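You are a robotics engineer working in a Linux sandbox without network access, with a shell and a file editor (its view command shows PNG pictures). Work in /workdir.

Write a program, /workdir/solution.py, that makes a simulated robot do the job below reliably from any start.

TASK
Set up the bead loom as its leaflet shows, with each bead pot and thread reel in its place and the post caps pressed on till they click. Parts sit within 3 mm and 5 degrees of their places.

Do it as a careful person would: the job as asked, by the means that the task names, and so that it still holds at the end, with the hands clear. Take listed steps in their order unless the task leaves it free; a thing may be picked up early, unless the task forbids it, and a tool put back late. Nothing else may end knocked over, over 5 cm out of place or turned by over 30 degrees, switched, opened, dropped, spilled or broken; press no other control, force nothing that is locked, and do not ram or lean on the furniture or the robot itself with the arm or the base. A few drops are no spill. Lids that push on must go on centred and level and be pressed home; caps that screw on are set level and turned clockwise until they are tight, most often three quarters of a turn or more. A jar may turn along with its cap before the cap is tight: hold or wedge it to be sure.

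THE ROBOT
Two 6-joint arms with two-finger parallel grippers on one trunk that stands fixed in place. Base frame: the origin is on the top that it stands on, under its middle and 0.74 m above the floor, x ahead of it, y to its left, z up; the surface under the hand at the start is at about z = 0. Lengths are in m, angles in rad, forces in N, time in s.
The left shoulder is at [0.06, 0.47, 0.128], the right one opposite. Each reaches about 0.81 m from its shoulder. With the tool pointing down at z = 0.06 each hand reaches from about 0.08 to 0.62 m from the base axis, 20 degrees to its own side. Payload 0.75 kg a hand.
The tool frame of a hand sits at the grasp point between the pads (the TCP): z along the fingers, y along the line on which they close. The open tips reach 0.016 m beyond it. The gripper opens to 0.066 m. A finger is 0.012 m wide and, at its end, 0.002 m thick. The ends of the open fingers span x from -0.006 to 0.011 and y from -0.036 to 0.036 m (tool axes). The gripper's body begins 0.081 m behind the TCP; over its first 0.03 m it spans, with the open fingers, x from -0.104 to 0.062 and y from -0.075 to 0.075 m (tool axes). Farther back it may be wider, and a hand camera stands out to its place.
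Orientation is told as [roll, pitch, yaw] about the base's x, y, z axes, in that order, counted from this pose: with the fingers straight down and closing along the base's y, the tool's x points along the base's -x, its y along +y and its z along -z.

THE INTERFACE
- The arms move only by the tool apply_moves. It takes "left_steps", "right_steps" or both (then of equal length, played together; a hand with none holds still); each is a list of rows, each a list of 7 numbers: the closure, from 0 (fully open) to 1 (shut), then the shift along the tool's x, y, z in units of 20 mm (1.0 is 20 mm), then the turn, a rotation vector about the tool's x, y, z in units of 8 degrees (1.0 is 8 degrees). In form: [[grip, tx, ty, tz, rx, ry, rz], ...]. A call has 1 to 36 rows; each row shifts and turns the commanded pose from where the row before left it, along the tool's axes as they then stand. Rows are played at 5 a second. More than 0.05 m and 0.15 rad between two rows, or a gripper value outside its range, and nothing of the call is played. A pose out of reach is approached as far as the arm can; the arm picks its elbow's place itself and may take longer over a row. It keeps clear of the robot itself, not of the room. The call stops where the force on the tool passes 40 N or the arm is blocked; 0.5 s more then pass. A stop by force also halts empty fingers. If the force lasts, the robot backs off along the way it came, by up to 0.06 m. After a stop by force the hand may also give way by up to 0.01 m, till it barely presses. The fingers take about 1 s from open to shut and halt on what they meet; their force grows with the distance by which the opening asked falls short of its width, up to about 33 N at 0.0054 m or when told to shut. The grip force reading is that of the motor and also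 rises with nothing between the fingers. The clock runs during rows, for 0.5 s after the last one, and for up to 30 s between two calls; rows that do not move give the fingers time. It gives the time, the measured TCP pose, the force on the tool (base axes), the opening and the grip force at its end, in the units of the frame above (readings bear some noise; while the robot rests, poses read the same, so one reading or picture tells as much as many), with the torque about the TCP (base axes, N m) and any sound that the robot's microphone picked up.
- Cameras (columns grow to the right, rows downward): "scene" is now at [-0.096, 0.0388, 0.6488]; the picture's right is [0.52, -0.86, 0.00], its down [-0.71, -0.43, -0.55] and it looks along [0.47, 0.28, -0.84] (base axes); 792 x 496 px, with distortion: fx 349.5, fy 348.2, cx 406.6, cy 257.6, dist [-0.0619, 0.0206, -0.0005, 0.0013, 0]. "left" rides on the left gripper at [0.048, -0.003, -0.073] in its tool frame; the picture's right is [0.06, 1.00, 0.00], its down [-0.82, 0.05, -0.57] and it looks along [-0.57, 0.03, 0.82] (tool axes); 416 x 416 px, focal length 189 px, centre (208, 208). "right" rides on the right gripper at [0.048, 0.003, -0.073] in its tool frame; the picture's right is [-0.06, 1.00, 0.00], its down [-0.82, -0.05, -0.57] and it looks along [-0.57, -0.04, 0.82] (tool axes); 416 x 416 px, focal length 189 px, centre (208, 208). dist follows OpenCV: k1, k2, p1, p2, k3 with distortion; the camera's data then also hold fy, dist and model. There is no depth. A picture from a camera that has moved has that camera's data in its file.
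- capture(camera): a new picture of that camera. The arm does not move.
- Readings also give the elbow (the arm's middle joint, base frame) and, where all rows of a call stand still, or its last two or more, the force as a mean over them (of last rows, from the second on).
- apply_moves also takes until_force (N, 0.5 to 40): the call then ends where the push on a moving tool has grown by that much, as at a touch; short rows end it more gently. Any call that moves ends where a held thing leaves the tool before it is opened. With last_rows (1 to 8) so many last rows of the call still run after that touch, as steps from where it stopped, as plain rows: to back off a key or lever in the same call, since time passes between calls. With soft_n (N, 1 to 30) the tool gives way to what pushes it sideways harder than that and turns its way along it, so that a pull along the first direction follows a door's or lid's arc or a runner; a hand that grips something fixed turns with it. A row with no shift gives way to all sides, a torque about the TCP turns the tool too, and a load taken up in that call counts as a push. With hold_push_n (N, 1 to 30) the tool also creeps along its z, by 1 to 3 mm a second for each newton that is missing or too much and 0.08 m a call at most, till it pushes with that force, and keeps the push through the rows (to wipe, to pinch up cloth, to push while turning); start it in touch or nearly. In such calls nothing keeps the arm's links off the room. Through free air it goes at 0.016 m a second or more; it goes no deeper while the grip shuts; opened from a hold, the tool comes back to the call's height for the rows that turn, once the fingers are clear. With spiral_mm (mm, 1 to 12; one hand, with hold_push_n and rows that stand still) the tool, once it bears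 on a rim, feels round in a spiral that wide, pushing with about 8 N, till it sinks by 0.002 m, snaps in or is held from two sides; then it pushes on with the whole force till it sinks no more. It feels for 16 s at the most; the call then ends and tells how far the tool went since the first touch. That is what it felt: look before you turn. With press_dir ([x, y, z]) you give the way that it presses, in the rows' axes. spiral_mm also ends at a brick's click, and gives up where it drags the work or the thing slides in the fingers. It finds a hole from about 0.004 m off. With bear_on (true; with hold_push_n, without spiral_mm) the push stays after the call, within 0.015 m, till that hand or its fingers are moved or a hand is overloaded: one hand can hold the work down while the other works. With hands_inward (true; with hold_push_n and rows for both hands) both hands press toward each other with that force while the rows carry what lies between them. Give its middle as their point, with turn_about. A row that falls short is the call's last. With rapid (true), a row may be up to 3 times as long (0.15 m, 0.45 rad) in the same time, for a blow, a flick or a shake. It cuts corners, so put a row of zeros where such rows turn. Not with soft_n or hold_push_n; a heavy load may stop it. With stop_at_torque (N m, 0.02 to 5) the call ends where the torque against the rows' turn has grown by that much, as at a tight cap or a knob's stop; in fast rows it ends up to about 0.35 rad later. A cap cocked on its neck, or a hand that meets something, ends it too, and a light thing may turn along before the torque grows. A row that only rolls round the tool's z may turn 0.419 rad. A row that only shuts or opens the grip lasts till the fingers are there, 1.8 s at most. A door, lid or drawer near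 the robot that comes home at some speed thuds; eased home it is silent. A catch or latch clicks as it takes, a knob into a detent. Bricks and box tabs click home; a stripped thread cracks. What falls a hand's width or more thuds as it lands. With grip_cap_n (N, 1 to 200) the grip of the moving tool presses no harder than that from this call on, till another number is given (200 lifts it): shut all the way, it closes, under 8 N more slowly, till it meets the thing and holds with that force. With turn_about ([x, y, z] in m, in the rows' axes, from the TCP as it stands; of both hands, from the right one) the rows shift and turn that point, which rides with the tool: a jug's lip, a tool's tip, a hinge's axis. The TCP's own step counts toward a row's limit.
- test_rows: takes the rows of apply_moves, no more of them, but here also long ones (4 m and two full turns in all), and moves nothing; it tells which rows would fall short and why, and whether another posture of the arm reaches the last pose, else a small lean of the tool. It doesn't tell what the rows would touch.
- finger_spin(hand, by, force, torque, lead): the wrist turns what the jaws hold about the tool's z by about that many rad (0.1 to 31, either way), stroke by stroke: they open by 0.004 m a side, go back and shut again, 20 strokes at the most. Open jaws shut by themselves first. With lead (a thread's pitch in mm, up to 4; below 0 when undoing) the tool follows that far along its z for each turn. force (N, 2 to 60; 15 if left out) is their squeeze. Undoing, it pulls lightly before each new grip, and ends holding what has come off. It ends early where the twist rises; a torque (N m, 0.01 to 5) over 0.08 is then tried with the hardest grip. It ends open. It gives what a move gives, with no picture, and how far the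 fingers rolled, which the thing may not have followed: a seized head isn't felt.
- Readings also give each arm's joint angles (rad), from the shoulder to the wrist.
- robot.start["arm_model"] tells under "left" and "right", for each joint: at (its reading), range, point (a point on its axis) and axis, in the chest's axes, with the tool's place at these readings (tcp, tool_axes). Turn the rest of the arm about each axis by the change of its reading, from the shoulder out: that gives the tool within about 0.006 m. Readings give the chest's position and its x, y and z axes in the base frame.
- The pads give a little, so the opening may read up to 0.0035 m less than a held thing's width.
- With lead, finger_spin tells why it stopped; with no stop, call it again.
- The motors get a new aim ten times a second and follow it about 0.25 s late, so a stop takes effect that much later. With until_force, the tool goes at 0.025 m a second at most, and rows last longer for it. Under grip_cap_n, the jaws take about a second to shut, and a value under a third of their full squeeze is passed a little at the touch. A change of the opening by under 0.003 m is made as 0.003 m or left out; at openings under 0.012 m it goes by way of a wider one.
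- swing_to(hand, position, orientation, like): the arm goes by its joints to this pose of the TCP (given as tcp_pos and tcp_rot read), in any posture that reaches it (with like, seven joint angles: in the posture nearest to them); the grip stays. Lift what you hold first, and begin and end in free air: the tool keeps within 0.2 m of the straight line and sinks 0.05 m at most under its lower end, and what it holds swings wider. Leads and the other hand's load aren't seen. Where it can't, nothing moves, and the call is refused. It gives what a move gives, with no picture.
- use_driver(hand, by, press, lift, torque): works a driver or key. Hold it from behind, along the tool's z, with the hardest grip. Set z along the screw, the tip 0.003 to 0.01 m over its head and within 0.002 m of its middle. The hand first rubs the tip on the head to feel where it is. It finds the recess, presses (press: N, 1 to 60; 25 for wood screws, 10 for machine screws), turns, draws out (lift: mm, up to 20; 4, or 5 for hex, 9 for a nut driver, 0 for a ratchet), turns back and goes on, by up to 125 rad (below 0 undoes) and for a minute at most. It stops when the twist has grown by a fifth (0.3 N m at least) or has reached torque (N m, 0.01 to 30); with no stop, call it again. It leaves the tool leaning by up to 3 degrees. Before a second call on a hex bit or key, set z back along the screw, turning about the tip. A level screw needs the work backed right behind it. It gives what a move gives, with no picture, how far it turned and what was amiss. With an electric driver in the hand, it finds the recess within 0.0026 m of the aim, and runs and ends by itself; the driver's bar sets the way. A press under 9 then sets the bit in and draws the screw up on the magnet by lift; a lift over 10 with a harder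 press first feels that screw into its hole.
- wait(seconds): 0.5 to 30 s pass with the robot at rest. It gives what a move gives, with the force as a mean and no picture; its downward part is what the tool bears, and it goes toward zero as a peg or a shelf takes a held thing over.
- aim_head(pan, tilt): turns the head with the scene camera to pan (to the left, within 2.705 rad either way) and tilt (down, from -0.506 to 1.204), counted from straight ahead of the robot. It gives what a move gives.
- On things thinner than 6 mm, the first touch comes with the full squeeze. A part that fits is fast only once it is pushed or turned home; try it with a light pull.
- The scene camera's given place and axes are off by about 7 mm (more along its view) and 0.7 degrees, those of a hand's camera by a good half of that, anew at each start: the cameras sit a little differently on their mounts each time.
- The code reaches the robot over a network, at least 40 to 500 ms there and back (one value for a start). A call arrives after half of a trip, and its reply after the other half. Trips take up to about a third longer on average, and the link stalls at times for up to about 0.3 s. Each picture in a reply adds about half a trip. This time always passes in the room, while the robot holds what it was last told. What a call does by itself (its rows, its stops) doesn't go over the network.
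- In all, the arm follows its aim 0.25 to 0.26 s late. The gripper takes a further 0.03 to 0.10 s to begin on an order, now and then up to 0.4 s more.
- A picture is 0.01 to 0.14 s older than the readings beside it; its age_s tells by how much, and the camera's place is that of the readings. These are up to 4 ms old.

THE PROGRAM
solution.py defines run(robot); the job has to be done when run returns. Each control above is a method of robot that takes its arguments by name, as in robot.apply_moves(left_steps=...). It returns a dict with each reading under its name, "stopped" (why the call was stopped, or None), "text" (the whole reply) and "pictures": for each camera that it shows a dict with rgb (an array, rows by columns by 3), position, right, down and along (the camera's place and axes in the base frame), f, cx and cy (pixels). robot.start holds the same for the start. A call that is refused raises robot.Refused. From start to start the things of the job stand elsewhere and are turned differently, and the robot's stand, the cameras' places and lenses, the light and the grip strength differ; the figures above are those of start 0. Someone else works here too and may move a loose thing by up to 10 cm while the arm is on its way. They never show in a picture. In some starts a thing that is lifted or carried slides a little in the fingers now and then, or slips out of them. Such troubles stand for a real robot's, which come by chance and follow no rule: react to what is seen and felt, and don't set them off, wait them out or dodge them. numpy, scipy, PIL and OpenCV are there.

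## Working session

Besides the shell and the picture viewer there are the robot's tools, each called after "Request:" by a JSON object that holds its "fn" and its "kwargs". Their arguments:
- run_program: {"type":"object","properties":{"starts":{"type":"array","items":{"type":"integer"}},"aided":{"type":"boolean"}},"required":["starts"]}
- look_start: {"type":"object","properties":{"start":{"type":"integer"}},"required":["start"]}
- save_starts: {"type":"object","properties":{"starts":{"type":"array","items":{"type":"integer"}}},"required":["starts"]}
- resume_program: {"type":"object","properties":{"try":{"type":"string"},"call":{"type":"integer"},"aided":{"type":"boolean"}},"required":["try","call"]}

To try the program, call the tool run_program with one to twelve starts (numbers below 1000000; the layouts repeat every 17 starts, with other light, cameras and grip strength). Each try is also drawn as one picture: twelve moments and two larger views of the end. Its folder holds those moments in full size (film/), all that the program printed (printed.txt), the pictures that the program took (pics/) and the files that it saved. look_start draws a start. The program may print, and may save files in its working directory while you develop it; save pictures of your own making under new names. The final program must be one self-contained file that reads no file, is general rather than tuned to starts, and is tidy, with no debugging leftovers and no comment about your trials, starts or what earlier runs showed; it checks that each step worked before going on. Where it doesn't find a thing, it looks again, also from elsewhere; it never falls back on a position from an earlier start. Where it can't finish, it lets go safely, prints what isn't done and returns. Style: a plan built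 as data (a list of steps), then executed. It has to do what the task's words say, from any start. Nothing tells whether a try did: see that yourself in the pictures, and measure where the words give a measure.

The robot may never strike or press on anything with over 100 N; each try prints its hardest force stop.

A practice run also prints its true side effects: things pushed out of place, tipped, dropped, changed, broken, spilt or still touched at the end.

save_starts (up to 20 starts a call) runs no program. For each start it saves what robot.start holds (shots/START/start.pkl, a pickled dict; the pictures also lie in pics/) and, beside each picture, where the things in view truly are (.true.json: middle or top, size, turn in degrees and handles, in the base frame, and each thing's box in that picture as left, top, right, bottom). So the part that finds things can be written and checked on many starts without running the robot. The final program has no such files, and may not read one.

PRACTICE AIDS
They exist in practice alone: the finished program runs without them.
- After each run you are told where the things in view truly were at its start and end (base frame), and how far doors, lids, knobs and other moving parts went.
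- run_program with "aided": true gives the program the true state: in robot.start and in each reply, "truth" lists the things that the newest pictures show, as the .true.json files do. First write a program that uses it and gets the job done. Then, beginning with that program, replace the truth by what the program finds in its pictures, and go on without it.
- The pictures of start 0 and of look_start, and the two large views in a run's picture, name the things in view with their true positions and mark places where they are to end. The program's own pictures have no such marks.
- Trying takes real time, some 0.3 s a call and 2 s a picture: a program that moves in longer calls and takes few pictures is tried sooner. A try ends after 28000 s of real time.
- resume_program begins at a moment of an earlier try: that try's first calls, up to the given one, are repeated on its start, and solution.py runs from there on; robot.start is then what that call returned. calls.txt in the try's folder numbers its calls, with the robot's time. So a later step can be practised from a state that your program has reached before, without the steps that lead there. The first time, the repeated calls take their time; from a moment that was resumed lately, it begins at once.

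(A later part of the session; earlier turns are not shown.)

```bash
cd /workdir; cat src/g_bench.py src/h_moves.py
```

```text
# ---------------------------------------------------------------- the table as a whole

HEAD_VIEWS = [(0.25, 1.1), (-0.3, 1.15), (0.7, 1.1)]       # pan and tilt
LEAST_SUPPORT = 0.43        # the share of the loom's outline that a view has to bear out
CELLS = np.mgrid[0:0.6:0.02, -0.4:0.62:0.02, 0.025:0.03].reshape(3, -1).T       # places where a lost part may be


@dataclass(eq=False)
class Step:
    """Puts a part in its place: its middle, in mm from the middle of the board's top. It goes in by `depth` mm."""
    part: str
    place: tuple
    depth: float
    clicks: bool = False

    @property
    def kind(self):
        return KINDS[self.part]

    def __str__(self):
        return f"{self.part} at {self.place[0]}, {self.place[1]} mm"


def overlap(body, other, gap=0.0):
    """Whether two things' footprints come closer than the gap."""
    outlines = [cv2.convexHull(np.float32(np.vstack([carry(thing.pose, solid.corners) for solid in thing.solids])[:, :2] / MM))[:, 0]
                for thing in (body, other)]
    if length(body.at[:2] - other.at[:2]) > length(body.kind.half) + length(other.kind.half) + gap:
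        return False
    sides = np.vstack([np.roll(outline, 1, 0) - outline for outline in outlines])
    mine, theirs = (outline @ unit(sides[:, ::-1] * [1, -1]).T for outline in outlines)
    return np.maximum(mine.min(0) - theirs.max(0), theirs.min(0) - mine.max(0)).max() * MM < gap


class Bench:
    """What is known of the loom, the parts on it, the loose parts and the other things on the table."""

    def __init__(self, robot, plan):
        self.robot, self.plan, self.calibration = robot, plan, Calibration()
        self.arms = [Arm(robot, side, self.calibration) for side in SIDES]
        self.done, self.loose, self.leaflets, self.clutter, self.doubted = [], [], [], [], []
        self.head, self.loom_found, self.load = None, False, None
        self.upset, self.chances = {}, np.ones(len(CELLS))      # where parts may have fallen, by kind; how well each cell may hide one

    def goal(self, step):
        return self.calibration.loom_pose() @ frame(None, (step.place + BOARD_TOP * UP) * MM)

    def assembly(self, ahead=()):
        """The loom with the parts that are on it, and those of the steps `ahead`."""
        steps = dict.fromkeys([*self.done, *ahead])
        return [Body(LOOM, self.calibration.loom_pose())] + [Body(step.kind, self.goal(step)) for step in steps]

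    def things(self, *without, ahead=()):
        loom = self.assembly(ahead) if self.loom_found else []
        return loom + self.leaflets + [part for part in self.loose if part not in without]

    def obstacles(self, *without, ahead=()):
        blocks = [block for thing in self.things(*without, ahead=ahead) for block in Block.around(thing)]
        return Obstacles(fixed_blocks(self.arms) + self.clutter + blocks)

    def is_free(self, body, without=None, gap=-0.004):
        return not any(overlap(body, thing, gap) for thing in self.things(without))

    def can_lie(self, body):
        """Whether the body would rest on the table or on something, without reaching into anything."""
        obstacles = Obstacles([block for thing in self.things() for block in Block.around(thing)])
        borne = body.at[2] - body.rise < 0.01 or obstacles.gaps(body.filling(1)).min() < 0.007
        return borne and obstacles.gaps(body.filling(0.6)).min() > -0.002

    def has_room_for_loom(self):
        """Whether the loom, where it is taken to be, is clear of everything but the loose parts."""
        loom = self.assembly()[0]
        board = carry(loom.pose, np.mgrid[-1:1:21j, -1:1:9j, 0:1].reshape(3, -1).T * LOOM.half)
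        blocks = fixed_blocks(self.arms) + self.clutter + [block for leaflet in self.leaflets for block in Block.around(leaflet)]
        return Obstacles(blocks).gaps(board).min() > -0.005

    def learn_loom(self, view, camera, others=()):
        """Fits the loom and the parts on it to a view; `camera` tells the view's pose under the calibration."""
        calibration, before = self.calibration, self.calibration.belief
        fits = [(LEAST_SUPPORT, before)]
        for slack in (0, 0.003, 0.008):
            calibration.belief = before
            calibration.loosen("loom", [slack, slack, 5 * slack])
            support = calibration.learn(view, self.assembly(), [*self.loose, *others], lambda: (camera(), calibration.loom_pose()))
            fits.append((support - 8 * slack, calibration.belief))
            if support > 0.66:
                break
        self.last_support = [round(fit[0], 2) for fit in fits[1:]]  #D
        support, calibration.belief = max(fits, key=lambda fit: fit[0])
        view.pose = camera()
        return support > LEAST_SUPPORT

    # ------------------------------------------------------------ from the head

    def head_view(self, aim):
        if aim != self.head:
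            self.robot.aim_head(pan=aim[0], tilt=aim[1])
            self.head = aim
        view = View(self.robot.capture(camera="scene")["pictures"]["scene"])

        def camera():
            return view.told_pose @ nudged(np.eye(4), self.calibration["scene"])
        view.pose = camera()
        mask_robot(view, self.arms)
        self.loom_found = self.loom_found and self.learn_loom(view, camera)
        if not self.loom_found:
            loom = Finder(view).find_loom()
            if loom.support > 0.4:
                self.calibration.fade("loom", 0)
                self.calibration["loom"][:] = *loom.at[:2], yaw_of(loom.pose)
                self.loom_found = self.learn_loom(view, camera)
        return view

    def trust_in(self, sighting):
        doubts = sum(doubt.kind is sighting.kind and length(doubt.at - sighting.at) < 0.015 for doubt in self.doubted)
        return sighting.merit * 0.8 ** doubts

    def missing(self):
        """The kinds of the parts whose places are not known, one entry for each part."""
        wanted = [step.kind for step in self.plan if step not in self.done]
        for part in self.loose + [self.load] * bool(self.load):
            wanted.remove(part.kind)
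        return wanted

    def admit(self, part):
        if part.kind in self.missing() and (part.askew or self.is_free(part)):
            self.loose.append(part)

    def gather(self, finder, earlier=()):
        """Takes the likeliest sightings of the missing parts for these parts, but for any that may have fallen where they lie."""
        wanted = self.missing()
        sightings = [sighting for kind in dict.fromkeys(wanted) for sighting in finder.find(kind, 2 * wanted.count(kind) + 3)]
        for sighting in sorted(sightings, key=self.trust_in, reverse=True):
            stood = any(part.kind is sighting.kind and not part.askew and length(part.at - sighting.at) < 0.02 for part in earlier)
            if self.trust_in(sighting) > 0.4 and (stood or sighting.kind not in self.upset):
                self.admit(sighting)

    def in_sight(self, view):
        """Which of the cells a view shows."""
        offsets = CELLS - view.pose[:3, 3]
        shown = view.shows(view.project(CELLS), 20) & (offsets @ view.pose[:3, 2] > 0.05)
        shown[shown] = cast_rays(view, unit(offsets[shown]), self.things())[0] > np.linalg.norm(offsets[shown], axis=1) - 0.01
        return shown

    def survey(self):
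        """Finds the loom, the leaflets and the loose parts afresh, turning the head while any are missing."""
        earlier, first = self.loose, None
        self.loose, self.chances = [part for part in earlier if part.askew], np.ones(len(CELLS))
        for aim in HEAD_VIEWS:
            view = self.head_view(aim)
            if self.loom_found:
                finder = Finder(view, self.assembly() + [part for part in self.loose if part.askew])
                first = first or finder
                if not self.done and finder is first:
                    self.arms[0].wall = self.arms[1].wall = find_wall(finder) or self.arms[0].wall
                    log("wall %.3f" % self.arms[0].wall)  #D
                for leaflet in [] if self.leaflets else finder.find_leaflets():
                    self.leaflets += [leaflet] * self.is_free(leaflet)
                self.gather(finder, earlier)
                bare = finder.likeness("table", view.project(CELLS[:, None] - np.outer([0.005, 0.012, 0.02], UP))).min(1) > 0.5
                self.chances[bare & self.in_sight(view)] *= 0.3
                log_survey(self, view, self.missing())  #D
                if not self.missing():
                    break
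        for part in earlier:
            if part not in self.doubted + self.loose:
                self.admit(part)
        if not self.loom_found:
            raise Setback("the loom is not in sight")
        self.clutter = unknown_blocks(first, self.things(), self.arms[0].wall)

    # ------------------------------------------------------------ from a hand

    def finder_for(self, arm, *without):
        """Looks from the hand, and brings the loom's pose up to date if enough of it is in the view."""
        (view, tool), loom = arm.look(), self.assembly()[0]
        if Outline(view, [loom], self.things()[1:]).strength.sum() > 120 and not self.learn_loom(view, lambda: tool() @ arm.mount):
            log_view("loom", view, self.assembly(), self.loose, "not seen while spotting")  #D
            if length(loom.at - view.pose[:3, 3]) < 0.36:
                raise Setback("the loom is not where it was")
        return Finder(view, [thing for thing in self.things(*without) if thing.kind is not LEAFLET])

    def spot(self, arm, part, shift):
        """Looks from the hand for a loose part that should be within about `shift` of where it was last seen."""
        kind, finder, stands = part.kind, self.finder_for(arm, part), abs(part.pose[2, 2]) > 0.9
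        swing = 0 if kind.round and stands else min(1.5 * shift / length(kind.half), 0.8)
        guesses = [spun(part.pose, angle) for angle in ((0, np.pi / 2) if stands and kind.shape in ("post", "cap") else (0,))]
        found = [finder.settle(finder.confirm(kind, pose, shift, swing)) for pose in guesses]
        if max(sighting.merit for sighting in found) < 0.5 and not part.askew:
            found += [finder.settle(other) for other in finder.find(kind, 4, near=part.at, within=0.13) if self.is_free(other, part)]
        best = max(found, key=lambda sighting: (sighting.passable, overlap(sighting, part), sighting.merit))
        upended = finder.settle(Sighting(kind, best.pose @ frame(RESTS[3])))
        if kind.shape not in ("reel", "roller") and upended.evidence > 1.05 * best.evidence + 4:
            best = upended
        log_view("spot", finder.view, [best], finder.known, "merit %.2f support %.2f moved %s" % (best.merit, best.support, mm(difference(best.pose, part.pose))))  #D
        if not best.passable:
            self.doubted.append(part)
            if part.askew:
                self.loose.remove(part)
                self.upset[kind] = part.at
            raise Setback(f"the {kind.name} is not where it was")
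        part.pose = best.pose

    def fallen(self, finder, kind, lead=None):
        """The likeliest sighting, any way up, of a part that may have fallen; None where there is none."""
        def is_new(sighting):
            rays = unit(sighting.filling(0.7) - finder.view.pose[:3, 3])
            return (cast_rays(finder.view, rays, self.loose + self.leaflets)[3] >= 0).mean() < 0.35
        found = [sighting for sighting in finder.find_fallen(kind, lead)
                 if sighting.passable and self.trust_in(sighting) > 0.3 and self.can_lie(sighting) and is_new(sighting)]
        best = max(found, key=lambda sighting: sighting.evidence, default=None)
        if best: log_view("fallen", finder.view, [best], finder.known, "merit %.2f support %.2f evidence %.0f tilt %.0f at %s" % (best.merit, best.support, best.evidence, np.degrees(lean_of(best.pose)), mm(best.at)))  #D
        return best if best and best.evidence > (16 if lead else 7) else None

    def fit_load(self, view, tool):
        """Finds how the load sits in the fingers, which it may have slid in."""
        load, camera, pivot, others = self.load, view.pose, frame(None, GRIP_POINT), self.things()

        def fit_from(start, spread):
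            def in_hand(values):
                return pivot @ nudged(np.eye(4), start + values) @ inverse(pivot) @ load.pose
            fit = locate(view, [load.body(tool)], others, lambda values: (camera, [tool @ in_hand(values)]), spread, 0.15)
            slide = length((start + fit.values) * [100, 0, 100, 0, 8, 0])
            return fit.support[0] - 0.06 * np.sqrt(slide), in_hand(fit.values)
        fits = [fit_from(np.zeros(6), [0.001, 0.0004, 0.0012, 0.006, 0.012, 0.006])]
        down, twists = unit(tool[2, :3] * [-1, 0, -1]), np.arange(-3, 4) * 0.12 if load.askew else [0]
        for drop, twist in itertools.product(np.arange(-4, 17, 5) * MM, twists) if fits[0][0] < 0.8 else ():
            fits.append(fit_from(np.r_[drop * down, 0, twist, 0], [0.002, 0.0004, 0.002, 0.01, 0.04, 0.01]))
        score, best = max(fits, key=lambda fit: fit[0])
        log("held first %.2f best %.2f change %s" % (fits[0][0], score, mm(difference(best, load.pose))))  #D
        if score > 0.3:
            load.pose = best

    def shows_in_place(self, view, step):
        """Whether a view shows the step's part in its place, rather than off it or not fully in."""
        camera, goal, others = view.pose, self.goal(step), self.things()
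        part = others.pop(1 + self.done.index(step))

        def fit_from(start):
            fit = locate(view, [part], others, lambda values: (camera, [nudged(goal, start + values)]), [0.002] * 3 + [0.04] * 3, 0.15)
            return fit.support[0] * (fit.seen[0] > 30) - 0.12 * (start[2] > 0), start + fit.values
        heights = np.array([0, 0.5, 1]) * max(step.depth, 12) * MM
        support, off = max((fit_from(np.r_[0, 0, height, 0, 0, 0]) for height in heights), key=lambda fit: fit[0])
        log_view("check", view, [Body(step.kind, nudged(goal, off))], others, "%s support %.2f off %s" % (step, support, mm(off)))  #D
        return support > 0.5 and length(off[:3]) < 0.0025 and length(off[3:]) < np.radians(4)

    def reopen(self, step):
        """Counts the step's part as loose again, lying somehow on its place."""
        self.done.remove(step)
        self.loose.append(Body(step.kind, shifted(self.goal(step), 0.004 * UP), guessed=True))


# ---------------------------------------------------------------- choosing moves

RELAY_COST, TURN_COST = 2.5, 14.0


@dataclass
class Move:
    """A part taken up and put down with one grip."""
    part: Body
    pick: Hold
    put: Hold
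    stop: np.ndarray = None     # the pose on the table in which it ends, if not in the part's place
    onward: float = 0.0         # the cost of what is then left to do

    @property
    def cost(self):
        return self.pick.cost + self.put.cost + self.onward


@dataclass
class Drag:
    """The loom slid along the table by a hold on one corner."""
    pick: Hold
    pull: np.ndarray

    def loom_after(self, loom, share):
        """The loom's x, y and yaw after a share of the pull; it trails behind the corner."""
        step, gyration = share * self.pull[:2] / 4, 0.012
        for count in range(4):
            lever = self.pick.part[:2, 3] + count * step - loom[:2]
            shift = (gyration * step + lever * (lever @ step)) / (gyration + lever @ lever)
            loom = loom + np.r_[shift, (lever[0] * shift[1] - lever[1] * shift[0]) / gyration]
        return loom

    def tool_after(self, loom, share):
        return nudged(self.pick.tool, np.r_[share * self.pull, 0, 0, (self.loom_after(loom, share) - loom)[2]])


def cheapest(options):
    return min(options, key=lambda option: option.cost)


class Planner:
    """Chooses the hand and the grip, and what has to be done first where no grip will do."""

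    def __init__(self, bench):
        self.bench, self.failed = bench, []

    def hold(self, arm, grip, poses, obstacles, rolls=ROLLS[:1]):
        return best_hold(arm, grip, poses, obstacles, rolls, [hold.tool for hold in self.failed if hold.arm is arm])

    def holds(self, kind, pose, obstacles, picking=False):
        """The best hold for each arm and grip."""
        poses = like_poses(kind, pose)
        return (self.hold(arm, grip, poses, obstacles, grip.rolls if picking else ROLLS[:1])
                for grip in Grip.all_for(kind, pose) for arm in self.bench.arms)

    def can_pick(self, part, *without, ahead=()):
        obstacles = self.bench.obstacles(part, *without, ahead=ahead)
        return any(hold.cost < TOUCH_COST for hold in self.holds(part.kind, part.pose, obstacles, True))

    def can_put(self, step, *without):
        obstacles = self.bench.obstacles(*without, ahead=self.bench.plan[:self.bench.plan.index(step)])
        return any(hold.cost < TOUCH_COST for hold in self.holds(step.kind, self.bench.goal(step), obstacles))

    def free_spots(self, part):
        """Spots on the table where the part could stand, the roomiest first."""
        obstacles = self.bench.obstacles(part)
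        spots = np.mgrid[0.14:0.46:0.025, -0.2:0.5:0.025].reshape(2, -1).T
        room = np.array([obstacles.gaps(np.array([[x, y, 0.005], [x, y, 0.03]])).min() for x, y in spots])
        return [spots[number] for number in np.argsort(-room) if room[number] > part.kind.half[:2].min() + 0.016]

    def onward(self, pose, kind, puts, obstacles):
        """The cost of taking a part on from a pose on the table: to one of the puts, or by a quarter turn towards upright."""
        poses, turns = like_poses(kind, pose), kind.turns_from(pose[2, :3])
        if not turns:
            return min((put.cost + self.hold(put.arm, put.grip, poses, obstacles).cost for put in puts), default=np.inf)
        better = [rest for rest in kind.rests if kind.turns_from(rest[2]) < turns]
        grips = [grip for grip in Grip.all_for(kind, pose) if any(map(grip.suits, better))]
        return min(self.hold(arm, grip, [pose], obstacles).cost for grip in grips for arm in self.bench.arms)

    def relay(self, best, part, picks, puts, worst=np.inf):
        """A move cheaper than `best`, if there is one, that stands the part where another grip or the other hand takes it on."""
        bench, kind = self.bench, part.kind
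        picks, puts = (sorted((hold for hold in holds if hold.arm), key=lambda hold: hold.cost) for holds in (picks, puts))
        now, later, spots = bench.obstacles(part), bench.obstacles(part, ahead=bench.plan), self.free_spots(part)
        for rest in sorted(kind.rests, key=lambda rest: kind.turns_from(rest[2])):
            turns, suited = kind.turns_from(rest[2]), [pick for pick in picks if pick.grip.suits(rest)]
            yaws = np.arange(12 if abs(rest[2, 2]) < 0.5 else 1 if kind.round else 6) * np.pi / 6
            choices, righted = list(itertools.product(spots, yaws)) if suited else [], turns < kind.turns_from(part.pose[2, :3])
            for count, ((x, y), yaw) in enumerate(choices):
                pose, toll = kind.standing(x, y, yaw, rest), RELAY_COST + TURN_COST * turns
                if best.cost < toll + suited[0].cost + (puts[0].cost if puts else worst) + 1 + 4 * (1 + turns) * count / len(choices):
                    break
                onward = toll + min(self.onward(pose, kind, puts[:5], later), TURN_COST - 2 if righted else worst)
                if onward + suited[0].cost < best.cost and bench.is_free(Body(kind, pose), part, 0.016):
                    for pick in itertools.takewhile(lambda pick: onward + pick.cost < best.cost, suited):
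                        best = cheapest([best, Move(part, pick, self.hold(pick.arm, pick.grip, like_poses(kind, pose), now), pose, onward)])
        return best

    def bring(self, part, step, direct=True):
        """The move that brings a loose part to the step's place, or to where it is easier to take from."""
        obstacles = self.bench.obstacles(part)
        picks = list(self.holds(part.kind, part.pose, obstacles, True))
        puts = list(self.holds(part.kind, self.bench.goal(step), obstacles))
        best = cheapest(Move(part, pick, put if direct and not part.askew else Hold(np.inf)) for pick, put in zip(picks, puts))
        return best, picks, puts

    def step_for(self, kind):
        return next(step for step in self.bench.plan if step.kind is kind and step not in self.bench.done)

    def set_aside(self, part):
        move, picks, puts = self.bring(part, self.step_for(part.kind), direct=False)
        return self.relay(move, part, picks, puts)

    def first_move(self, step, parts):
        """What an empty hand should do for the step: mostly, to bring one of the parts."""
        bench, goal = self.bench, self.bench.goal(step)
        options = sorted((self.bring(part, step) for part in [part for part in parts if part.askew] or parts), key=lambda option: option[0].cost)
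        best = options[0][0]
        for move, picks, puts in options:
            best = self.relay(best, move.part, picks, puts)
        others = [part for part in bench.loose if part is not best.part]
        near_goal, near_part = ([part for part in others if length(part.at - spot) < 0.18] for spot in (goal[:3, 3], best.part.at))
        if not self.can_put(step, best.part):
            in_the_way = [part for part in near_goal if self.can_put(step, best.part, part)]
            drag = not in_the_way and self.drag(step)
            if drag:
                return drag
        elif best.pick.cost > TOUCH_COST:
            in_the_way = [part for part in near_part if self.can_pick(best.part, part)]
        else:
            in_the_way = [part for part in near_goal if not self.can_pick(part, *others, best.part, ahead=[step])]
        moves = (self.set_aside(part) for part in in_the_way)
        return next((move for move in moves if max(move.pick.cost, move.put.cost) < TOUCH_COST), best)

    def next_move(self, step, arm):
        """Where the part in the hand should be put down."""
        bench, load, obstacles = self.bench, self.bench.load, self.bench.obstacles()
        direct = load.kind is step.kind and step not in bench.done and not load.askew
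        goal = bench.goal(step if direct else self.step_for(load.kind))
        put = self.hold(arm, load, like_poses(load.kind, goal), obstacles) if direct else Hold(np.inf)
        move = Move(load.body(arm.pose), Hold(0, arm, load), put)
        return self.relay(move, move.part, [move.pick], self.holds(load.kind, goal, obstacles), worst=4 * TOUCH_COST)

    def poke(self, step):
        """The hold that presses most nearly straight on a placed part."""
        poses, obstacles = turns_of(self.bench.goal(step), np.pi / 10), self.bench.obstacles()
        return cheapest(self.hold(arm, Poke(step.kind, lean), poses, obstacles) for arm in self.bench.arms for lean in LEANS)

    def drag(self, step):
        """The least drag that lets the hands get at all places that are left, if there is one."""
        bench, obstacles = self.bench, self.bench.obstacles()
        loom, drags = bench.calibration["loom"], []
        start = loom.copy()
        for post in (post for post in bench.plan if post.part == "post"):
            kind = post.kind if post in bench.done else PEG
            hold = cheapest(self.holds(kind, shifted(bench.goal(post), (kind.half - post.kind.half)[2] * UP), obstacles))
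            drags += [Drag(hold, reach * about_z(angle)[:, 0]) for reach in np.arange(0.02, 0.15, 0.015)
                      for angle in np.arange(12) * np.pi / 6 if hold.cost < TOUCH_COST]

        def effort(drag):
            change = drag.loom_after(start, 1) - start
            return max(length(change[:2]) / 0.05, abs(change[2]) / 0.52) + drag.pick.cost / 30

        def will_do(drag):
            loom[:] = drag.loom_after(start, 0.85)
            return (drag.pick.arm.margin(drag.tool_after(start, 1)) > 0 and bench.has_room_for_loom()
                    and all(self.can_put(other, *bench.loose) for other in [step, *bench.plan] if other not in bench.done))
        best = next(filter(will_do, sorted(drags, key=effort)), None)
        loom[:] = start
        return best


def path_through(arm, stations):
    """Tool poses a row apart that lead by the joints from station to station, never lower than the straight way."""
    chain, poses = arm.chain, []
    for start, end in zip(stations, stations[1:]):
        first, last = chain.angles(start), chain.angles(end)
        count = int(np.ceil(max(length(end[:3, 3] - start[:3, 3]) / 0.035, length(last - first) / 0.125, 1)))
        for share in np.arange(1, count + 1) / count:
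            pose = chain.pose(first + share * (last - first))
            pose = shifted(pose, max(start[2, 3] + share * (end[2, 3] - start[2, 3]) - pose[2, 3], 0) * UP)
            outward = about_z(chain.angles(pose)[0])[:, 0]
            pushed = (shifted(pose, out * outward) for out in np.arange(0, 0.15, 0.004))
            poses.append(next((pose for pose in pushed if chain.leftmost(chain.angles(pose)) < arm.wall), pose))
    return poses


def clear_path(arm, goal, obstacles, load=None):
    """A path to the goal that keeps the hand and its load clear of things."""
    chain, start = arm.chain, arm.target
    points = hand_points(round(arm.width / MM))[0]
    if load:
        points = np.vstack([points, *(carry(load.pose, solid.corners) for solid in load.kind.solids)])

    def clearance(poses):
        return min(obstacles.gaps(carry(pose, points)).min() for pose in poses)

    def drawn_in(pose, share):
        angles = chain.angles(pose)
        return chain.pose(angles + share * (np.r_[angles[0], -0.2, 1.7, 0, 1.6, angles[5]] - angles))
    enough, best = min(0.025, 0.9 * clearance([start, goal])), (-np.inf, None)
    for share in (0, 0.3, 0.6, 1):
        path = path_through(arm, [start, drawn_in(start, share), drawn_in(goal, share), goal] if share else [start, goal])
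        best = max(best, (clearance(path), path), key=lambda option: option[0])
        if best[0] >= enough:
            break
    return best[1]


def viewpoints(arm, spots, heights, obstacles, most):
    """Tool poses from which the hand's camera looks at one of the spots, in postures that differ as much as may be."""
    poses, taken = [], []
    for spot, height, yaw, lean in itertools.product(spots, heights, np.arange(-3, 3.1, 0.5), (-0.6, -0.3, 0, 0.3)):
        rotation = about_z(yaw) @ about_y(lean) @ TOOL_DOWN
        sight = rotation @ unit(np.array([-0.35, 0, 1]))
        pose = frame(rotation, spot + sight * (height - spot[2]) / sight[2])
        if arm.margin(pose) > 0.12 and abs(arm.chain.angles(pose)[5]) < 1.8 and obstacles.crowding(pose, WIDEST) == 0:
            poses.append(pose)
    angles = np.reshape([arm.chain.angles(pose) for pose in poses], (-1, 6)) * [2, 2, 2, 1, 1, 0.5]
    while len(taken) < min(most, len(poses)):
        apart = np.linalg.norm(angles[:, None] - (angles[taken] if taken else angles.mean(0)), axis=2).min(1)
        taken.append(apart.argmax() if taken else apart.argmin())
    return [poses[number] for number in taken]
```

```bash
cd /workdir; cat src/i_job.py
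```

```text
# ---------------------------------------------------------------- the job

CORNERS = [(a * 145, b * 46) for a in BOTH for b in BOTH]
PLAN = [
    Step("red pot", (-56, -26, 14), 6),
    Step("white pot", (0, -26, 14), 6),
    Step("blue pot", (56, -26, 14), 6),
    Step("black reel", (-35, 36, 19), 26.7),
    Step("yellow reel", (35, 36, 19), 26.7),
    *[Step("comb", (side * 102, 0, 30), 11.7) for side in BOTH],
    *[Step("post", (x, y, 32), 12.2) for x, y in CORNERS],
    *[Step("roller", (side * 145, 0, 41.7), 25.7) for side in BOTH],
    *[Step("cap", (x, y, 64), 8, clicks=True) for x, y in CORNERS],
]
MOST_ACTIONS, MOST_SETBACKS = 30, 6       # for one step
LOOKS_A_HUNT = 8


class Fitting:
    """Brings a held part into its place. Heights count from where it is home."""
    TILT = np.radians(20)

    def __init__(self, bench, hold, step):
        self.bench, self.arm, self.load, self.step = bench, hold.arm, bench.load, step
        self.like, self.depth = inverse(bench.goal(step)) @ hold.part, step.depth * MM

    def tool(self, height, way=UP, out=0.0, tilt=0.0):
        """The tool's pose with the part shifted by `out` along the way, and tilted about its foot to hang lower on that side."""
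        foot = upright(0, 0, -self.step.kind.half[2])
        aside = frame(None, out * way + height * UP) @ foot @ frame(turn(tilt * np.cross(UP, way))) @ inverse(foot)
        return self.bench.goal(self.step) @ aside @ self.like @ self.load.tool()

    @property
    def height(self):
        return self.load.body(self.arm.pose).at[2] - self.bench.goal(self.step)[2, 3]

    def error(self): return mm(difference(self.load.body(self.arm.pose).pose, self.bench.goal(self.step) @ self.like)) + " " + truth_near(self.bench.goal(self.step))  #D

    def lower(self, look):
        """Lowers the part straight in, and feels for the way where it stalls."""
        arm, tool, depth = self.arm, self.tool, self.depth
        arm.follow((tool(depth + 0.035), 0.015))
        arm.creep(tool(depth + 0.019), tool(depth + 0.009))
        look()
        arm.creep(tool(depth + 0.005), tool(depth + 0.0015))
        log("at entry", self.error())  #D
        self.bench.calibration.loosen("loom", [0.0007, 0.0007, 0.004])
        for height in (depth - 0.006, -0.002):
            arm.follow((nudged(tool(height), arm.bias), 0.0025), may_stop=True)
            log("entered", self.error(), arm.force)  #D
            if self.height > max(height, 0) + 0.003 or not arm.aim_known:
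                arm.press(8, -UP, spiral_mm=3)
                log("spiral", self.error(), arm.force, [v for k, v in arm.reply.items() if "went" in k])  #D
                self.bench.calibration.loosen("loom", [0.002, 0.002, 0.01])
                if 0.002 < self.height < depth - 0.003:
                    arm.touch(-(self.height + 0.008) * UP, 6)
                break

    def corners(self):
        """The ways to the corners that the part can be hooked on by; those in line with the arm, which it follows best, first."""
        arm, obstacles, costs = self.arm, self.bench.obstacles(), {}
        for corner in itertools.product(BOTH, BOTH, [0]):
            way = unit(np.array(corner))
            tools = [self.tool(self.depth + height, way, out, self.TILT) for height, out in ((0.037, 0.02), (0.007, 0.02), (0.002, 0))]
            if min(map(arm.margin, tools)) > 0:
                across = about_z(arm.chain.angles(tools[2])[0])[:, 1] @ self.bench.goal(self.step)[:3, :3] @ way
                costs[corner] = 2 * abs(across) + max(obstacles.crowding(tool, self.load.width) for tool in tools)
        return [unit(np.array(corner)) for corner in sorted(costs, key=costs.get) if costs[corner] < TOUCH_COST]

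    def hook_on(self, way, look):
        """For a lid with sharp edges: tilts it, draws its low corner up against the post, and rolls it level round that corner."""
        arm, tilt, draw = self.arm, self.TILT, -0.005

        def ramp(out, above=0.0):
            return self.tool(self.depth + 0.002 + 0.25 * max(out, 0) + above, way, out, tilt)
        arm.follow((ramp(0.02, 0.03), 0.015), (ramp(0.02, 0.02), 0.005))
        arm.creep(ramp(0.02, 0.008))
        look()
        arm.creep(*map(ramp, (0.02, 0.014, 0.009, 0.005)))
        log("at corner", way.round(1), self.error())  #D
        self.bench.calibration.loosen("loom", [0.001, 0.001, 0.006])
        legs = [(ramp(draw), 0.002)]
        legs += [(self.tool(self.depth + 0.002 - 0.007 * share, way, draw, tilt * (1 - share)), 0.01) for share in np.arange(1, 9) / 8]
        legs += [(self.tool(0, way, draw / 2), 0.002), (self.tool(-0.002), 0.002)]
        arm.follow(*((nudged(pose, arm.bias), pace) for pose, pace in legs), may_stop=True)
        log("hooked", self.error(), arm.force)  #D
        if 0.002 < self.height < self.depth - 0.001:
            arm.press(8, -UP)
            log("pushed", self.error(), arm.force)  #D


class Job:
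    def __init__(self, robot, plan):
        self.plan, self.bench = plan, Bench(robot, plan)
        self.planner, self.troubles = Planner(self.bench), (Setback, robot.Refused, np.linalg.LinAlgError)
        self.active, self.clicked, self.amiss, self.ready, self.setbacks = None, [], None, False, {}
        self.random = np.random.default_rng(0)

    # ------------------------------------------------------------ getting about

    def travel(self, arm, goal):
        if self.active not in (None, arm):
            self.park(self.active)
        self.active = arm
        if not self.bench.load:
            arm.set_opening(WIDEST)
        arm.anchor()
        arm.follow(*((pose, 0.045) for pose in clear_path(arm, goal, self.bench.obstacles(), self.bench.load)))

    def park(self, arm):
        berth = frame(TOOL_DOWN, (0.27, arm.chain.shoulder[1], 0.27))
        if arm.chain.angles(arm.reading)[2] < 0.3:      # rows can't bend an elbow that is stretched out
            arm.swing(berth)
        self.travel(arm, berth)
        self.active = arm if self.bench.load else None

    def withdraw(self):
        """Takes the working hand up and out of the way from wherever it has got to."""
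        bench, arm = self.bench, self.active
        if arm:
            if bench.load:
                arm.grip(0)
                if arm.width < bench.load.width / 2:
                    bench.upset[bench.load.kind], bench.load = arm.pose[:3, 3], None
            if not bench.load and arm.closure == 1:
                arm.grip(arm.width + 0.012)
            pose = arm.pose
            arm.follow((shifted(pose, lift_of(bench.load.body(pose))) if bench.load else backed(pose), 0.015), may_stop=True)
            self.park(arm)

    # ------------------------------------------------------------ looking

    def survey(self):
        self.withdraw()
        self.bench.survey()

    def look_at_loom(self, arm):
        """Brings the loom's pose and the load's up to date. Gives the view, if the loom is in it."""
        bench, (view, tool) = self.bench, arm.look()
        seen = bench.learn_loom(view, lambda: tool() @ arm.mount, [bench.load.body(tool())] if bench.load else [])
        if bench.load:
            bench.fit_load(view, tool())
        log_view("loom", view, ([bench.load.body(tool())] if bench.load else []) + bench.assembly(), [], "seen %s %s" % (seen, bench.last_support))  #D
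        return view if seen else None

    def check_loom(self, arm):
        if not self.look_at_loom(arm):
            raise Setback("the loom is not where it was")

    def views_of(self, spot, heights, most):
        """Pairs of an arm and a pose that looks at the spot, those of the nearer arm first."""
        arms = sorted(self.bench.arms, key=lambda arm: length(arm.chain.shoulder - spot) - 0.15 * (arm is self.active))
        return [(arm, pose) for arm in arms for pose in viewpoints(arm, [spot], heights, self.bench.obstacles(), most)][:most]

    def calibrate(self, arm):
        spots = carry(self.bench.calibration.loom_pose(), [(x, 0, 0) for x in (-0.11, 0, 0.11)])
        poses, good = viewpoints(arm, spots, (0.15, 0.2), self.bench.obstacles(), 5), 0
        for pose in poses:
            if good < 3:
                self.travel(arm, pose)
                good += self.look_at_loom(arm) is not None
        if poses and not good:
            raise Setback(f"the {arm.side} hand does not see the loom")

    def lookouts(self):
        """Pairs of an arm and a pose, each of which shows the most of where a lost part may still be."""
        bench, obstacles, options = self.bench, self.bench.obstacles(), []
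        spots = np.mgrid[0.05:0.5:0.1, -0.3:0.55:0.1, 0:1].reshape(3, -1).T + self.random.uniform(0, 0.1, 3) * [1, 1, 0]
        for arm in bench.arms:
            view = arm.look()[0]
            for pose in (pose for spot in spots for pose in viewpoints(arm, [spot], [0.18], obstacles, 2)):
                view.pose = pose @ arm.mount
                options.append((arm, pose, bench.in_sight(view) * (np.linalg.norm(CELLS - view.pose[:3, 3], axis=1) < 0.36)))
        chances = bench.chances * (0.05 + sum(np.exp(-np.linalg.norm((CELLS - place)[:, :2], axis=1) / 0.07) for place in bench.upset.values()))
        while options:
            arm, pose, shown = max(options, key=lambda option: chances @ option[2] * (1 + 0.3 * (option[0] is self.active)))
            chances[shown] *= 0.2
            yield arm, pose

    def examine(self, lead):
        """Looks from close by at what may be a fallen part, and notes how it lies."""
        bench = self.bench
        for arm, pose in self.views_of(lead.at, [0.13, 0.15], 1):
            self.travel(arm, pose)
            part = bench.fallen(bench.finder_for(arm), lead.kind, lead)
            if part:
                bench.loose.append(part)
                bench.clutter = [block for block in bench.clutter if length((block.pose[:3, 3] - part.at)[:2]) > length(part.kind.half) + 0.02]
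                return
        bench.doubted.append(lead)

    def hunt(self):
        """Looks through the hands' cameras for the parts that the head has not found."""
        bench = self.bench
        for arm, pose in itertools.islice(self.lookouts(), LOOKS_A_HUNT) if bench.missing() else ():
            self.travel(arm, pose)
            finder = bench.finder_for(arm)
            bench.gather(finder)
            log_survey(bench, finder.view, bench.missing())  #D
            for lead in filter(None, [bench.fallen(finder, kind) for kind in bench.upset if kind in bench.missing()]):
                self.examine(lead)
            if not bench.missing():
                break
        bench.upset = {kind: bench.upset.get(kind, bench.calibration.loom_pose()[:3, 3]) for kind in bench.missing() if self.ready}

    def prepare(self):
        """Finds everything, and learns where the hands truly are from how they see the loom."""
        for arm in self.bench.arms:
            self.park(arm)
        self.survey()
        for arm in self.bench.arms:
            self.calibrate(arm)
        self.survey()
        self.hunt()
        self.ready = True

    def unconfirmed(self, steps):
        """Those of the steps whose parts are not seen in their places from any of several viewpoints."""
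        bench, seen = self.bench, False
        for arm, pose in self.views_of(np.mean([bench.goal(step)[:3, 3] for step in steps], 0), [0.16], 3):
            self.travel(arm, pose)
            view = self.look_at_loom(arm)
            if view:
                steps, seen = [step for step in steps if not bench.shows_in_place(view, step)], True
            if not steps:
                break
        if not seen:
            raise Setback("the loom is not where it was")
        return steps

    def looks_right(self, step):
        view = self.look_at_loom(self.active)
        return bool(view) and self.bench.shows_in_place(view, step) or not self.unconfirmed([step])

    # ------------------------------------------------------------ taking hold and letting go

    def hover(self, hold, obstacles):
        """Comes down to just above what is to be held, with the fingers as wide as there is room for."""
        arm, level = hold.arm, hold.tool[2, 3] + hold.grip.depth + 0.02
        if arm.target[2, 3] > level + 0.015:
            arm.set_opening(obstacles.widest_opening(hold.tool, hold.grip.span(hold.roll)))
            arm.follow((backed(hold.tool, level + 0.025), 0.025))
            arm.follow((backed(hold.tool, level), 0.008))

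    def close_on(self, hold, obstacles):
        """Lowers the fingers round the thing and shuts them. Gives the grip that they have got."""
        arm, grip, tool = hold.arm, hold.grip, hold.tool
        self.hover(hold, obstacles)
        heights = [grip.depth + 0.007, *(height for height in (0.016, 0.006, 0) if height < grip.depth)]
        arm.creep(*(backed(tool, tool[2, 3] + height) for height in heights))
        slip = carry(inverse(arm.pose), hold.part[:3, 3]) - carry(inverse(tool), hold.part[:3, 3])
        arm.grip(0)
        log("gripped width %.1f off %s" % (arm.width / MM, mm(difference(arm.pose, tool))))  #D
        twins = [other for other in Grip.all_for(grip.kind, hold.part) if other.lean == grip.lean and (other.place == grip.place).all()]
        grip = min([grip, *twins], key=lambda grip: abs(grip.width - 0.0005 - arm.width))
        if not -0.0038 < arm.width - grip.width < 0.003:
            raise Setback(f"the fingers have not closed on the {grip.kind.name} as they should")
        return Load(**vars(grip), pose=shifted(inverse(grip.tool()), slip * [1, 0, 1]))

    def check_load(self, arm):
        if arm.width < self.bench.load.width / 2:
            raise Setback(f"the {self.bench.load.kind.name} has slipped out of the fingers")

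    def let_go(self, arm):
        arm.grip(self.bench.obstacles().widest_opening(arm.pose, arm.width))
        self.bench.load, pose = None, arm.pose
        arm.follow((backed(pose, pose[2, 3] + 0.05), 0.015), (backed(pose), 0.03), may_stop=True)

    # ------------------------------------------------------------ actions

    def pick(self, part, hold):
        """Takes the part up, unless it turns out to lie so differently that the move has to be planned anew."""
        bench, arm = self.bench, hold.arm
        self.travel(arm, backed(hold.tool))
        for shift in () if part.guessed else (0.014, 0.005):
            bench.spot(arm, part, shift)
            planned, obstacles = hold, bench.obstacles(part)
            poses = [pose for pose in like_poses(part.kind, part.pose) if length(difference(pose, planned.part)[3:]) < 0.35]
            hold = best_hold(arm, planned.grip, poses, obstacles, [planned.roll])
            if hold.cost > planned.cost + 3 or length(hold.part[:3, 3] - planned.part[:3, 3]) > 0.025:
                return arm.follow((backed(arm.target), 0.03))
            self.hover(hold, obstacles)
        bench.load = self.close_on(hold, bench.obstacles(part))
        bench.load.askew = part.askew
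        bench.loose.remove(part)
        arm.follow((shifted(hold.tool, lift_of(part)), 0.02))
        self.check_load(arm)

    def stand_on_table(self, move):
        bench, hold, arm, load = self.bench, move.put, move.put.arm, self.bench.load
        self.travel(arm, shifted(hold.tool, lift_of(Body(load.kind, hold.part))))
        self.check_load(arm)
        view, tool = arm.look()
        bench.fit_load(view, tool())
        log_view("held", view, [load.body(tool())], [], "")  #D
        low = shifted(hold.tool, max(-headroom(hold.tool, load.width) - 0.002, 0) * UP)
        if arm.margin(low) < -0.02:
            return
        arm.follow((shifted(low, 0.035 * UP), 0.015))
        arm.creep(shifted(low, 0.02 * UP), shifted(low, 0.01 * UP))
        arm.follow((nudged(shifted(low, 0.001 * UP), arm.bias), 0.003))
        arm.touch(-0.008 * UP, 5)
        log("stood", mm(difference(arm.pose, low)))  #D
        bench.loose.append(Body(load.kind, shifted(move.stop, (load.body(arm.pose).at - move.stop[:3, 3]) * [1, 1, 0])))
        self.let_go(arm)

    def listen(self, arm, step):
        """Counts a click that the arm has set off since it last listened as the step's."""
        if step.clicks and any("snap" in sound or "click" in sound for sound in arm.sounds):
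            self.clicked.append(step)
        arm.sounds.clear()
        return step in self.clicked

    def insert(self, hold, step):
        bench, arm, fitting = self.bench, hold.arm, Fitting(self.bench, hold, step)

        def look():
            self.check_load(arm)
            self.check_loom(arm)
        self.travel(arm, fitting.tool(lift_of(Body(step.kind, hold.part))[2]))
        for attempt in range(4):
            look()
            if arm.margin(fitting.tool(0)) < -0.02:
                return
            arm.anchor()
            arm.sounds.clear()
            ways = fitting.corners() if step.clicks else []
            if ways:
                fitting.hook_on(ways[attempt % len(ways)], look)
            else:
                fitting.lower(look)
            if self.listen(arm, step) or fitting.height < 0.004:
                break
            arm.follow((shifted(arm.pose, (fitting.depth + 0.04 - fitting.height) * UP), 0.01))
        else:
            raise Setback(f"the {step.part} does not go in")
        self.let_go(arm)
        bench.done.append(step)
        log("let go", truth_near(bench.goal(step)))  #D
        if not self.listen(arm, step) and not step.clicks and not self.looks_right(step):
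            bench.reopen(step)

    def press_home(self, step, hold):
        """Presses on the part's top with the shut fingertips till it clicks."""
        bench, arm = self.bench, hold.arm
        like = inverse(bench.goal(step)) @ hold.tool

        def tool(height):
            return shifted(bench.goal(step) @ like, height * UP)
        self.travel(arm, tool(0.055))
        self.check_loom(arm)
        arm.set_opening(0)
        arm.follow((tool(0.04), 0.008))
        arm.creep(tool(0.024), tool(0.014))
        arm.sounds.clear()
        for newtons in (16, 23, 30):
            arm.press(newtons, -UP, rows=8)
            log("pressed", newtons, mm(difference(arm.pose, tool(0))), arm.force, arm.sounds, truth_near(bench.goal(step)))  #D
            if self.listen(arm, step):
                break
        stands_proud = arm.pose[2, 3] > tool(0.0035)[2, 3]
        arm.follow((shifted(arm.pose, 0.02 * UP), 0.01))
        arm.set_opening(WIDEST)
        arm.follow((tool(0.06), 0.015))
        if not self.listen(arm, step):
            if stands_proud or not self.looks_right(step):
                bench.reopen(step)
            raise Setback(f"the {step.part} has not clicked")

    def drag_loom(self, drag):
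        bench, hold, arm = self.bench, drag.pick, drag.pick.arm
        loom, corner = bench.calibration["loom"].copy(), inverse(bench.calibration.loom_pose()) @ hold.part
        self.travel(arm, backed(hold.tool))
        self.check_loom(arm)
        hold.part = bench.calibration.loom_pose() @ corner
        self.close_on(hold, bench.obstacles())
        arm.follow(*((drag.tool_after(loom, share), 0.004) for share in np.linspace(0.2, 1, 5)))
        bench.calibration["loom"][:] = drag.loom_after(loom, 1)
        bench.calibration.loosen("loom", [0.006, 0.006, 0.05])
        log("dragged", mm(difference(arm.pose, drag.tool_after(loom, 1))), arm.force)  #D
        self.let_go(arm)
        self.survey()

    # ------------------------------------------------------------ steps

    def is_done(self, step):
        return step in (self.clicked if step.clicks else self.bench.done)

    def choose(self, step):
        """The next action that the step needs, with the hold that it uses."""
        bench = self.bench
        if bench.load:
            move = self.planner.next_move(step, self.active)
            log_move(step, move, bench.load)  #D
            return move.put, lambda: self.stand_on_table(move) if move.onward else self.insert(move.put, step)
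        if step in bench.done:
            hold = self.planner.poke(step)
            return hold, lambda: self.press_home(step, hold)
        if step.kind in bench.upset or not any(part.kind is step.kind for part in bench.loose):
            self.hunt()
        parts = [part for part in bench.loose if part.kind is step.kind]
        if not parts:
            raise Setback(f"no {step.part} is in sight")
        move = self.planner.first_move(step, parts)
        log_move(step, move)  #D
        if isinstance(move, Drag):
            return move.pick, lambda: self.drag_loom(move)
        return move.pick if move.put.arm else move.put, lambda: self.pick(move.part, move.pick)

    def advance(self, step):
        checkpoint(self, step)  #D
        hold, action = self.choose(step)
        if not np.isfinite(hold.cost):
            raise Setback(f"no way was found to bring the {step.part} to its place")
        try:
            action()
        except Setback:
            self.planner.failed.append(hold)
            raise

    def persist(self, name, action, is_done):
        """Repeats the action till its aim is reached, with a fresh look round after each setback."""
        setbacks, stale = 0, False
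        for _ in range(MOST_ACTIONS):
            if is_done() or setbacks == MOST_SETBACKS:
                break
            try:
                if stale:
                    self.survey()
                stale = False
                action()
            except self.troubles as setback:
                self.setbacks[name] = setback
                log("SETBACK", setback)  #D
                setbacks, stale = setbacks + 1, True
        return is_done()

    def can_begin(self, step):
        """The parts at one end of the loom rest on each other, so each waits for the earlier ones there."""
        return all(self.is_done(other) for other in self.plan[:self.plan.index(step)] if other.place[0] == step.place[0])

    def inspect(self):
        """Looks the whole loom over; what is off its place and bears nothing else becomes a step to do again."""
        bench = self.bench
        bare = [step for step in bench.done if not any(cap.place[:2] == step.place[:2] and cap is not step for cap in self.clicked)]
        groups = [[step for step in bare if round(step.place[0] / 150) == third] for third in (-1, 0, 1)]
        self.amiss = [step for group in groups if group for step in self.unconfirmed(group)]
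        for step in self.amiss:
            bears = any(other.place[0] == step.place[0] and other.place[2] > step.place[2] for other in bench.done)
            if not bears and step not in self.clicked:
                bench.reopen(step)

    def empty_hands(self):
        self.withdraw()
        if self.bench.load:
            self.bench.load.askew = True
            self.advance(self.planner.step_for(self.bench.load.kind))
            self.withdraw()

    def execute(self):
        """Works through the plan, and a second time through whatever is then still open. Gives what isn't done."""
        for arm in self.bench.arms:
            arm.learn_mount(arm.robot.start["pictures"][arm.side])
        if not self.persist("looking round", self.prepare, lambda: self.ready):
            return self.plan
        return self.work()

    def work(self):
        for _ in range(2):
            for step in self.plan:
                if self.can_begin(step) and not self.persist(step, lambda: self.advance(step), lambda: self.is_done(step)):
                    self.persist("letting go", self.empty_hands, lambda: not self.active)
            self.amiss = None
            self.persist("checking", self.inspect, lambda: self.amiss is not None)
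            if all(map(self.is_done, self.plan)):
                break
        return [step for step in self.plan if not self.is_done(step) or step in (self.amiss or ())]


def run(robot):
    robot = Logged(robot)  #D
    job = Job(robot, PLAN)
    watch(job)  #D
    undone = job.execute()
    job.persist("letting go", job.empty_hands, lambda: not job.active)
    for step in undone:
        print(f"Not done: {step} ({job.setbacks.get(step, 'it is not in its place')})")
    if not undone:
        print("The loom is set up.")
    log_end()  #D
```

```bash
cd /workdir; cat dev/build.py; python3 dev/build.py final; wc solution.py; awk 'length>120' solution.py | wc -l; awk 'length>130' solution.py | wc -l;  awk 'length>140' solution.py | wc -l; python3 -m pyflakes solution.py 2>&1 | head; python3 -m pylint --version 2>&1 | head -1; python3 -m black --version 2>&1 | head -1; python3 --version; grep -n "log\b\|log(\|log_\|truth\|mm(" solution.py
```

```text
import glob,sys
src=''.join(open(f).read() for f in sorted(glob.glob('/workdir/src/[a-z]_*.py')))
if 'final' in sys.argv:
    src=''.join(l for l in src.splitlines(True) if not l.rstrip().endswith('#D'))
else:
    src+='\n\n'+open('/workdir/dev/hooks.py').read()
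    for extra in sys.argv[1:]: src+='\n\n'+open(extra).read()
open('/workdir/solution.py','w').write(src); compile(src,'solution.py','exec'); print(len(src.splitlines()),'lines')
2298 lines
  2298  13678 117806 solution.py
89
32
9
python3.13: No module named pyflakes
python3.13: No module named pylint
python3.13: No module named black
Python 3.13.15
150:# Each paint's brightness, redness and yellowness against the table's (log units), and how far the last two vary.
296:        """Gradients along x and y, scaled so that an edge gives its full step in log tone."""
307:        """A factor that turns the steps back into steps in light; in log tone an edge lies too far to its dark side."""
610:        self.tones = np.log(cv2.GaussianBlur(view.rgb.astype(np.float32), (0, 0), 0.7) + DARK_FLOOR) @ TO_TONES.T
755:        grey = np.log(self.view.rgb.astype(np.float32) + DARK_FLOOR) @ TO_TONES[0]
```

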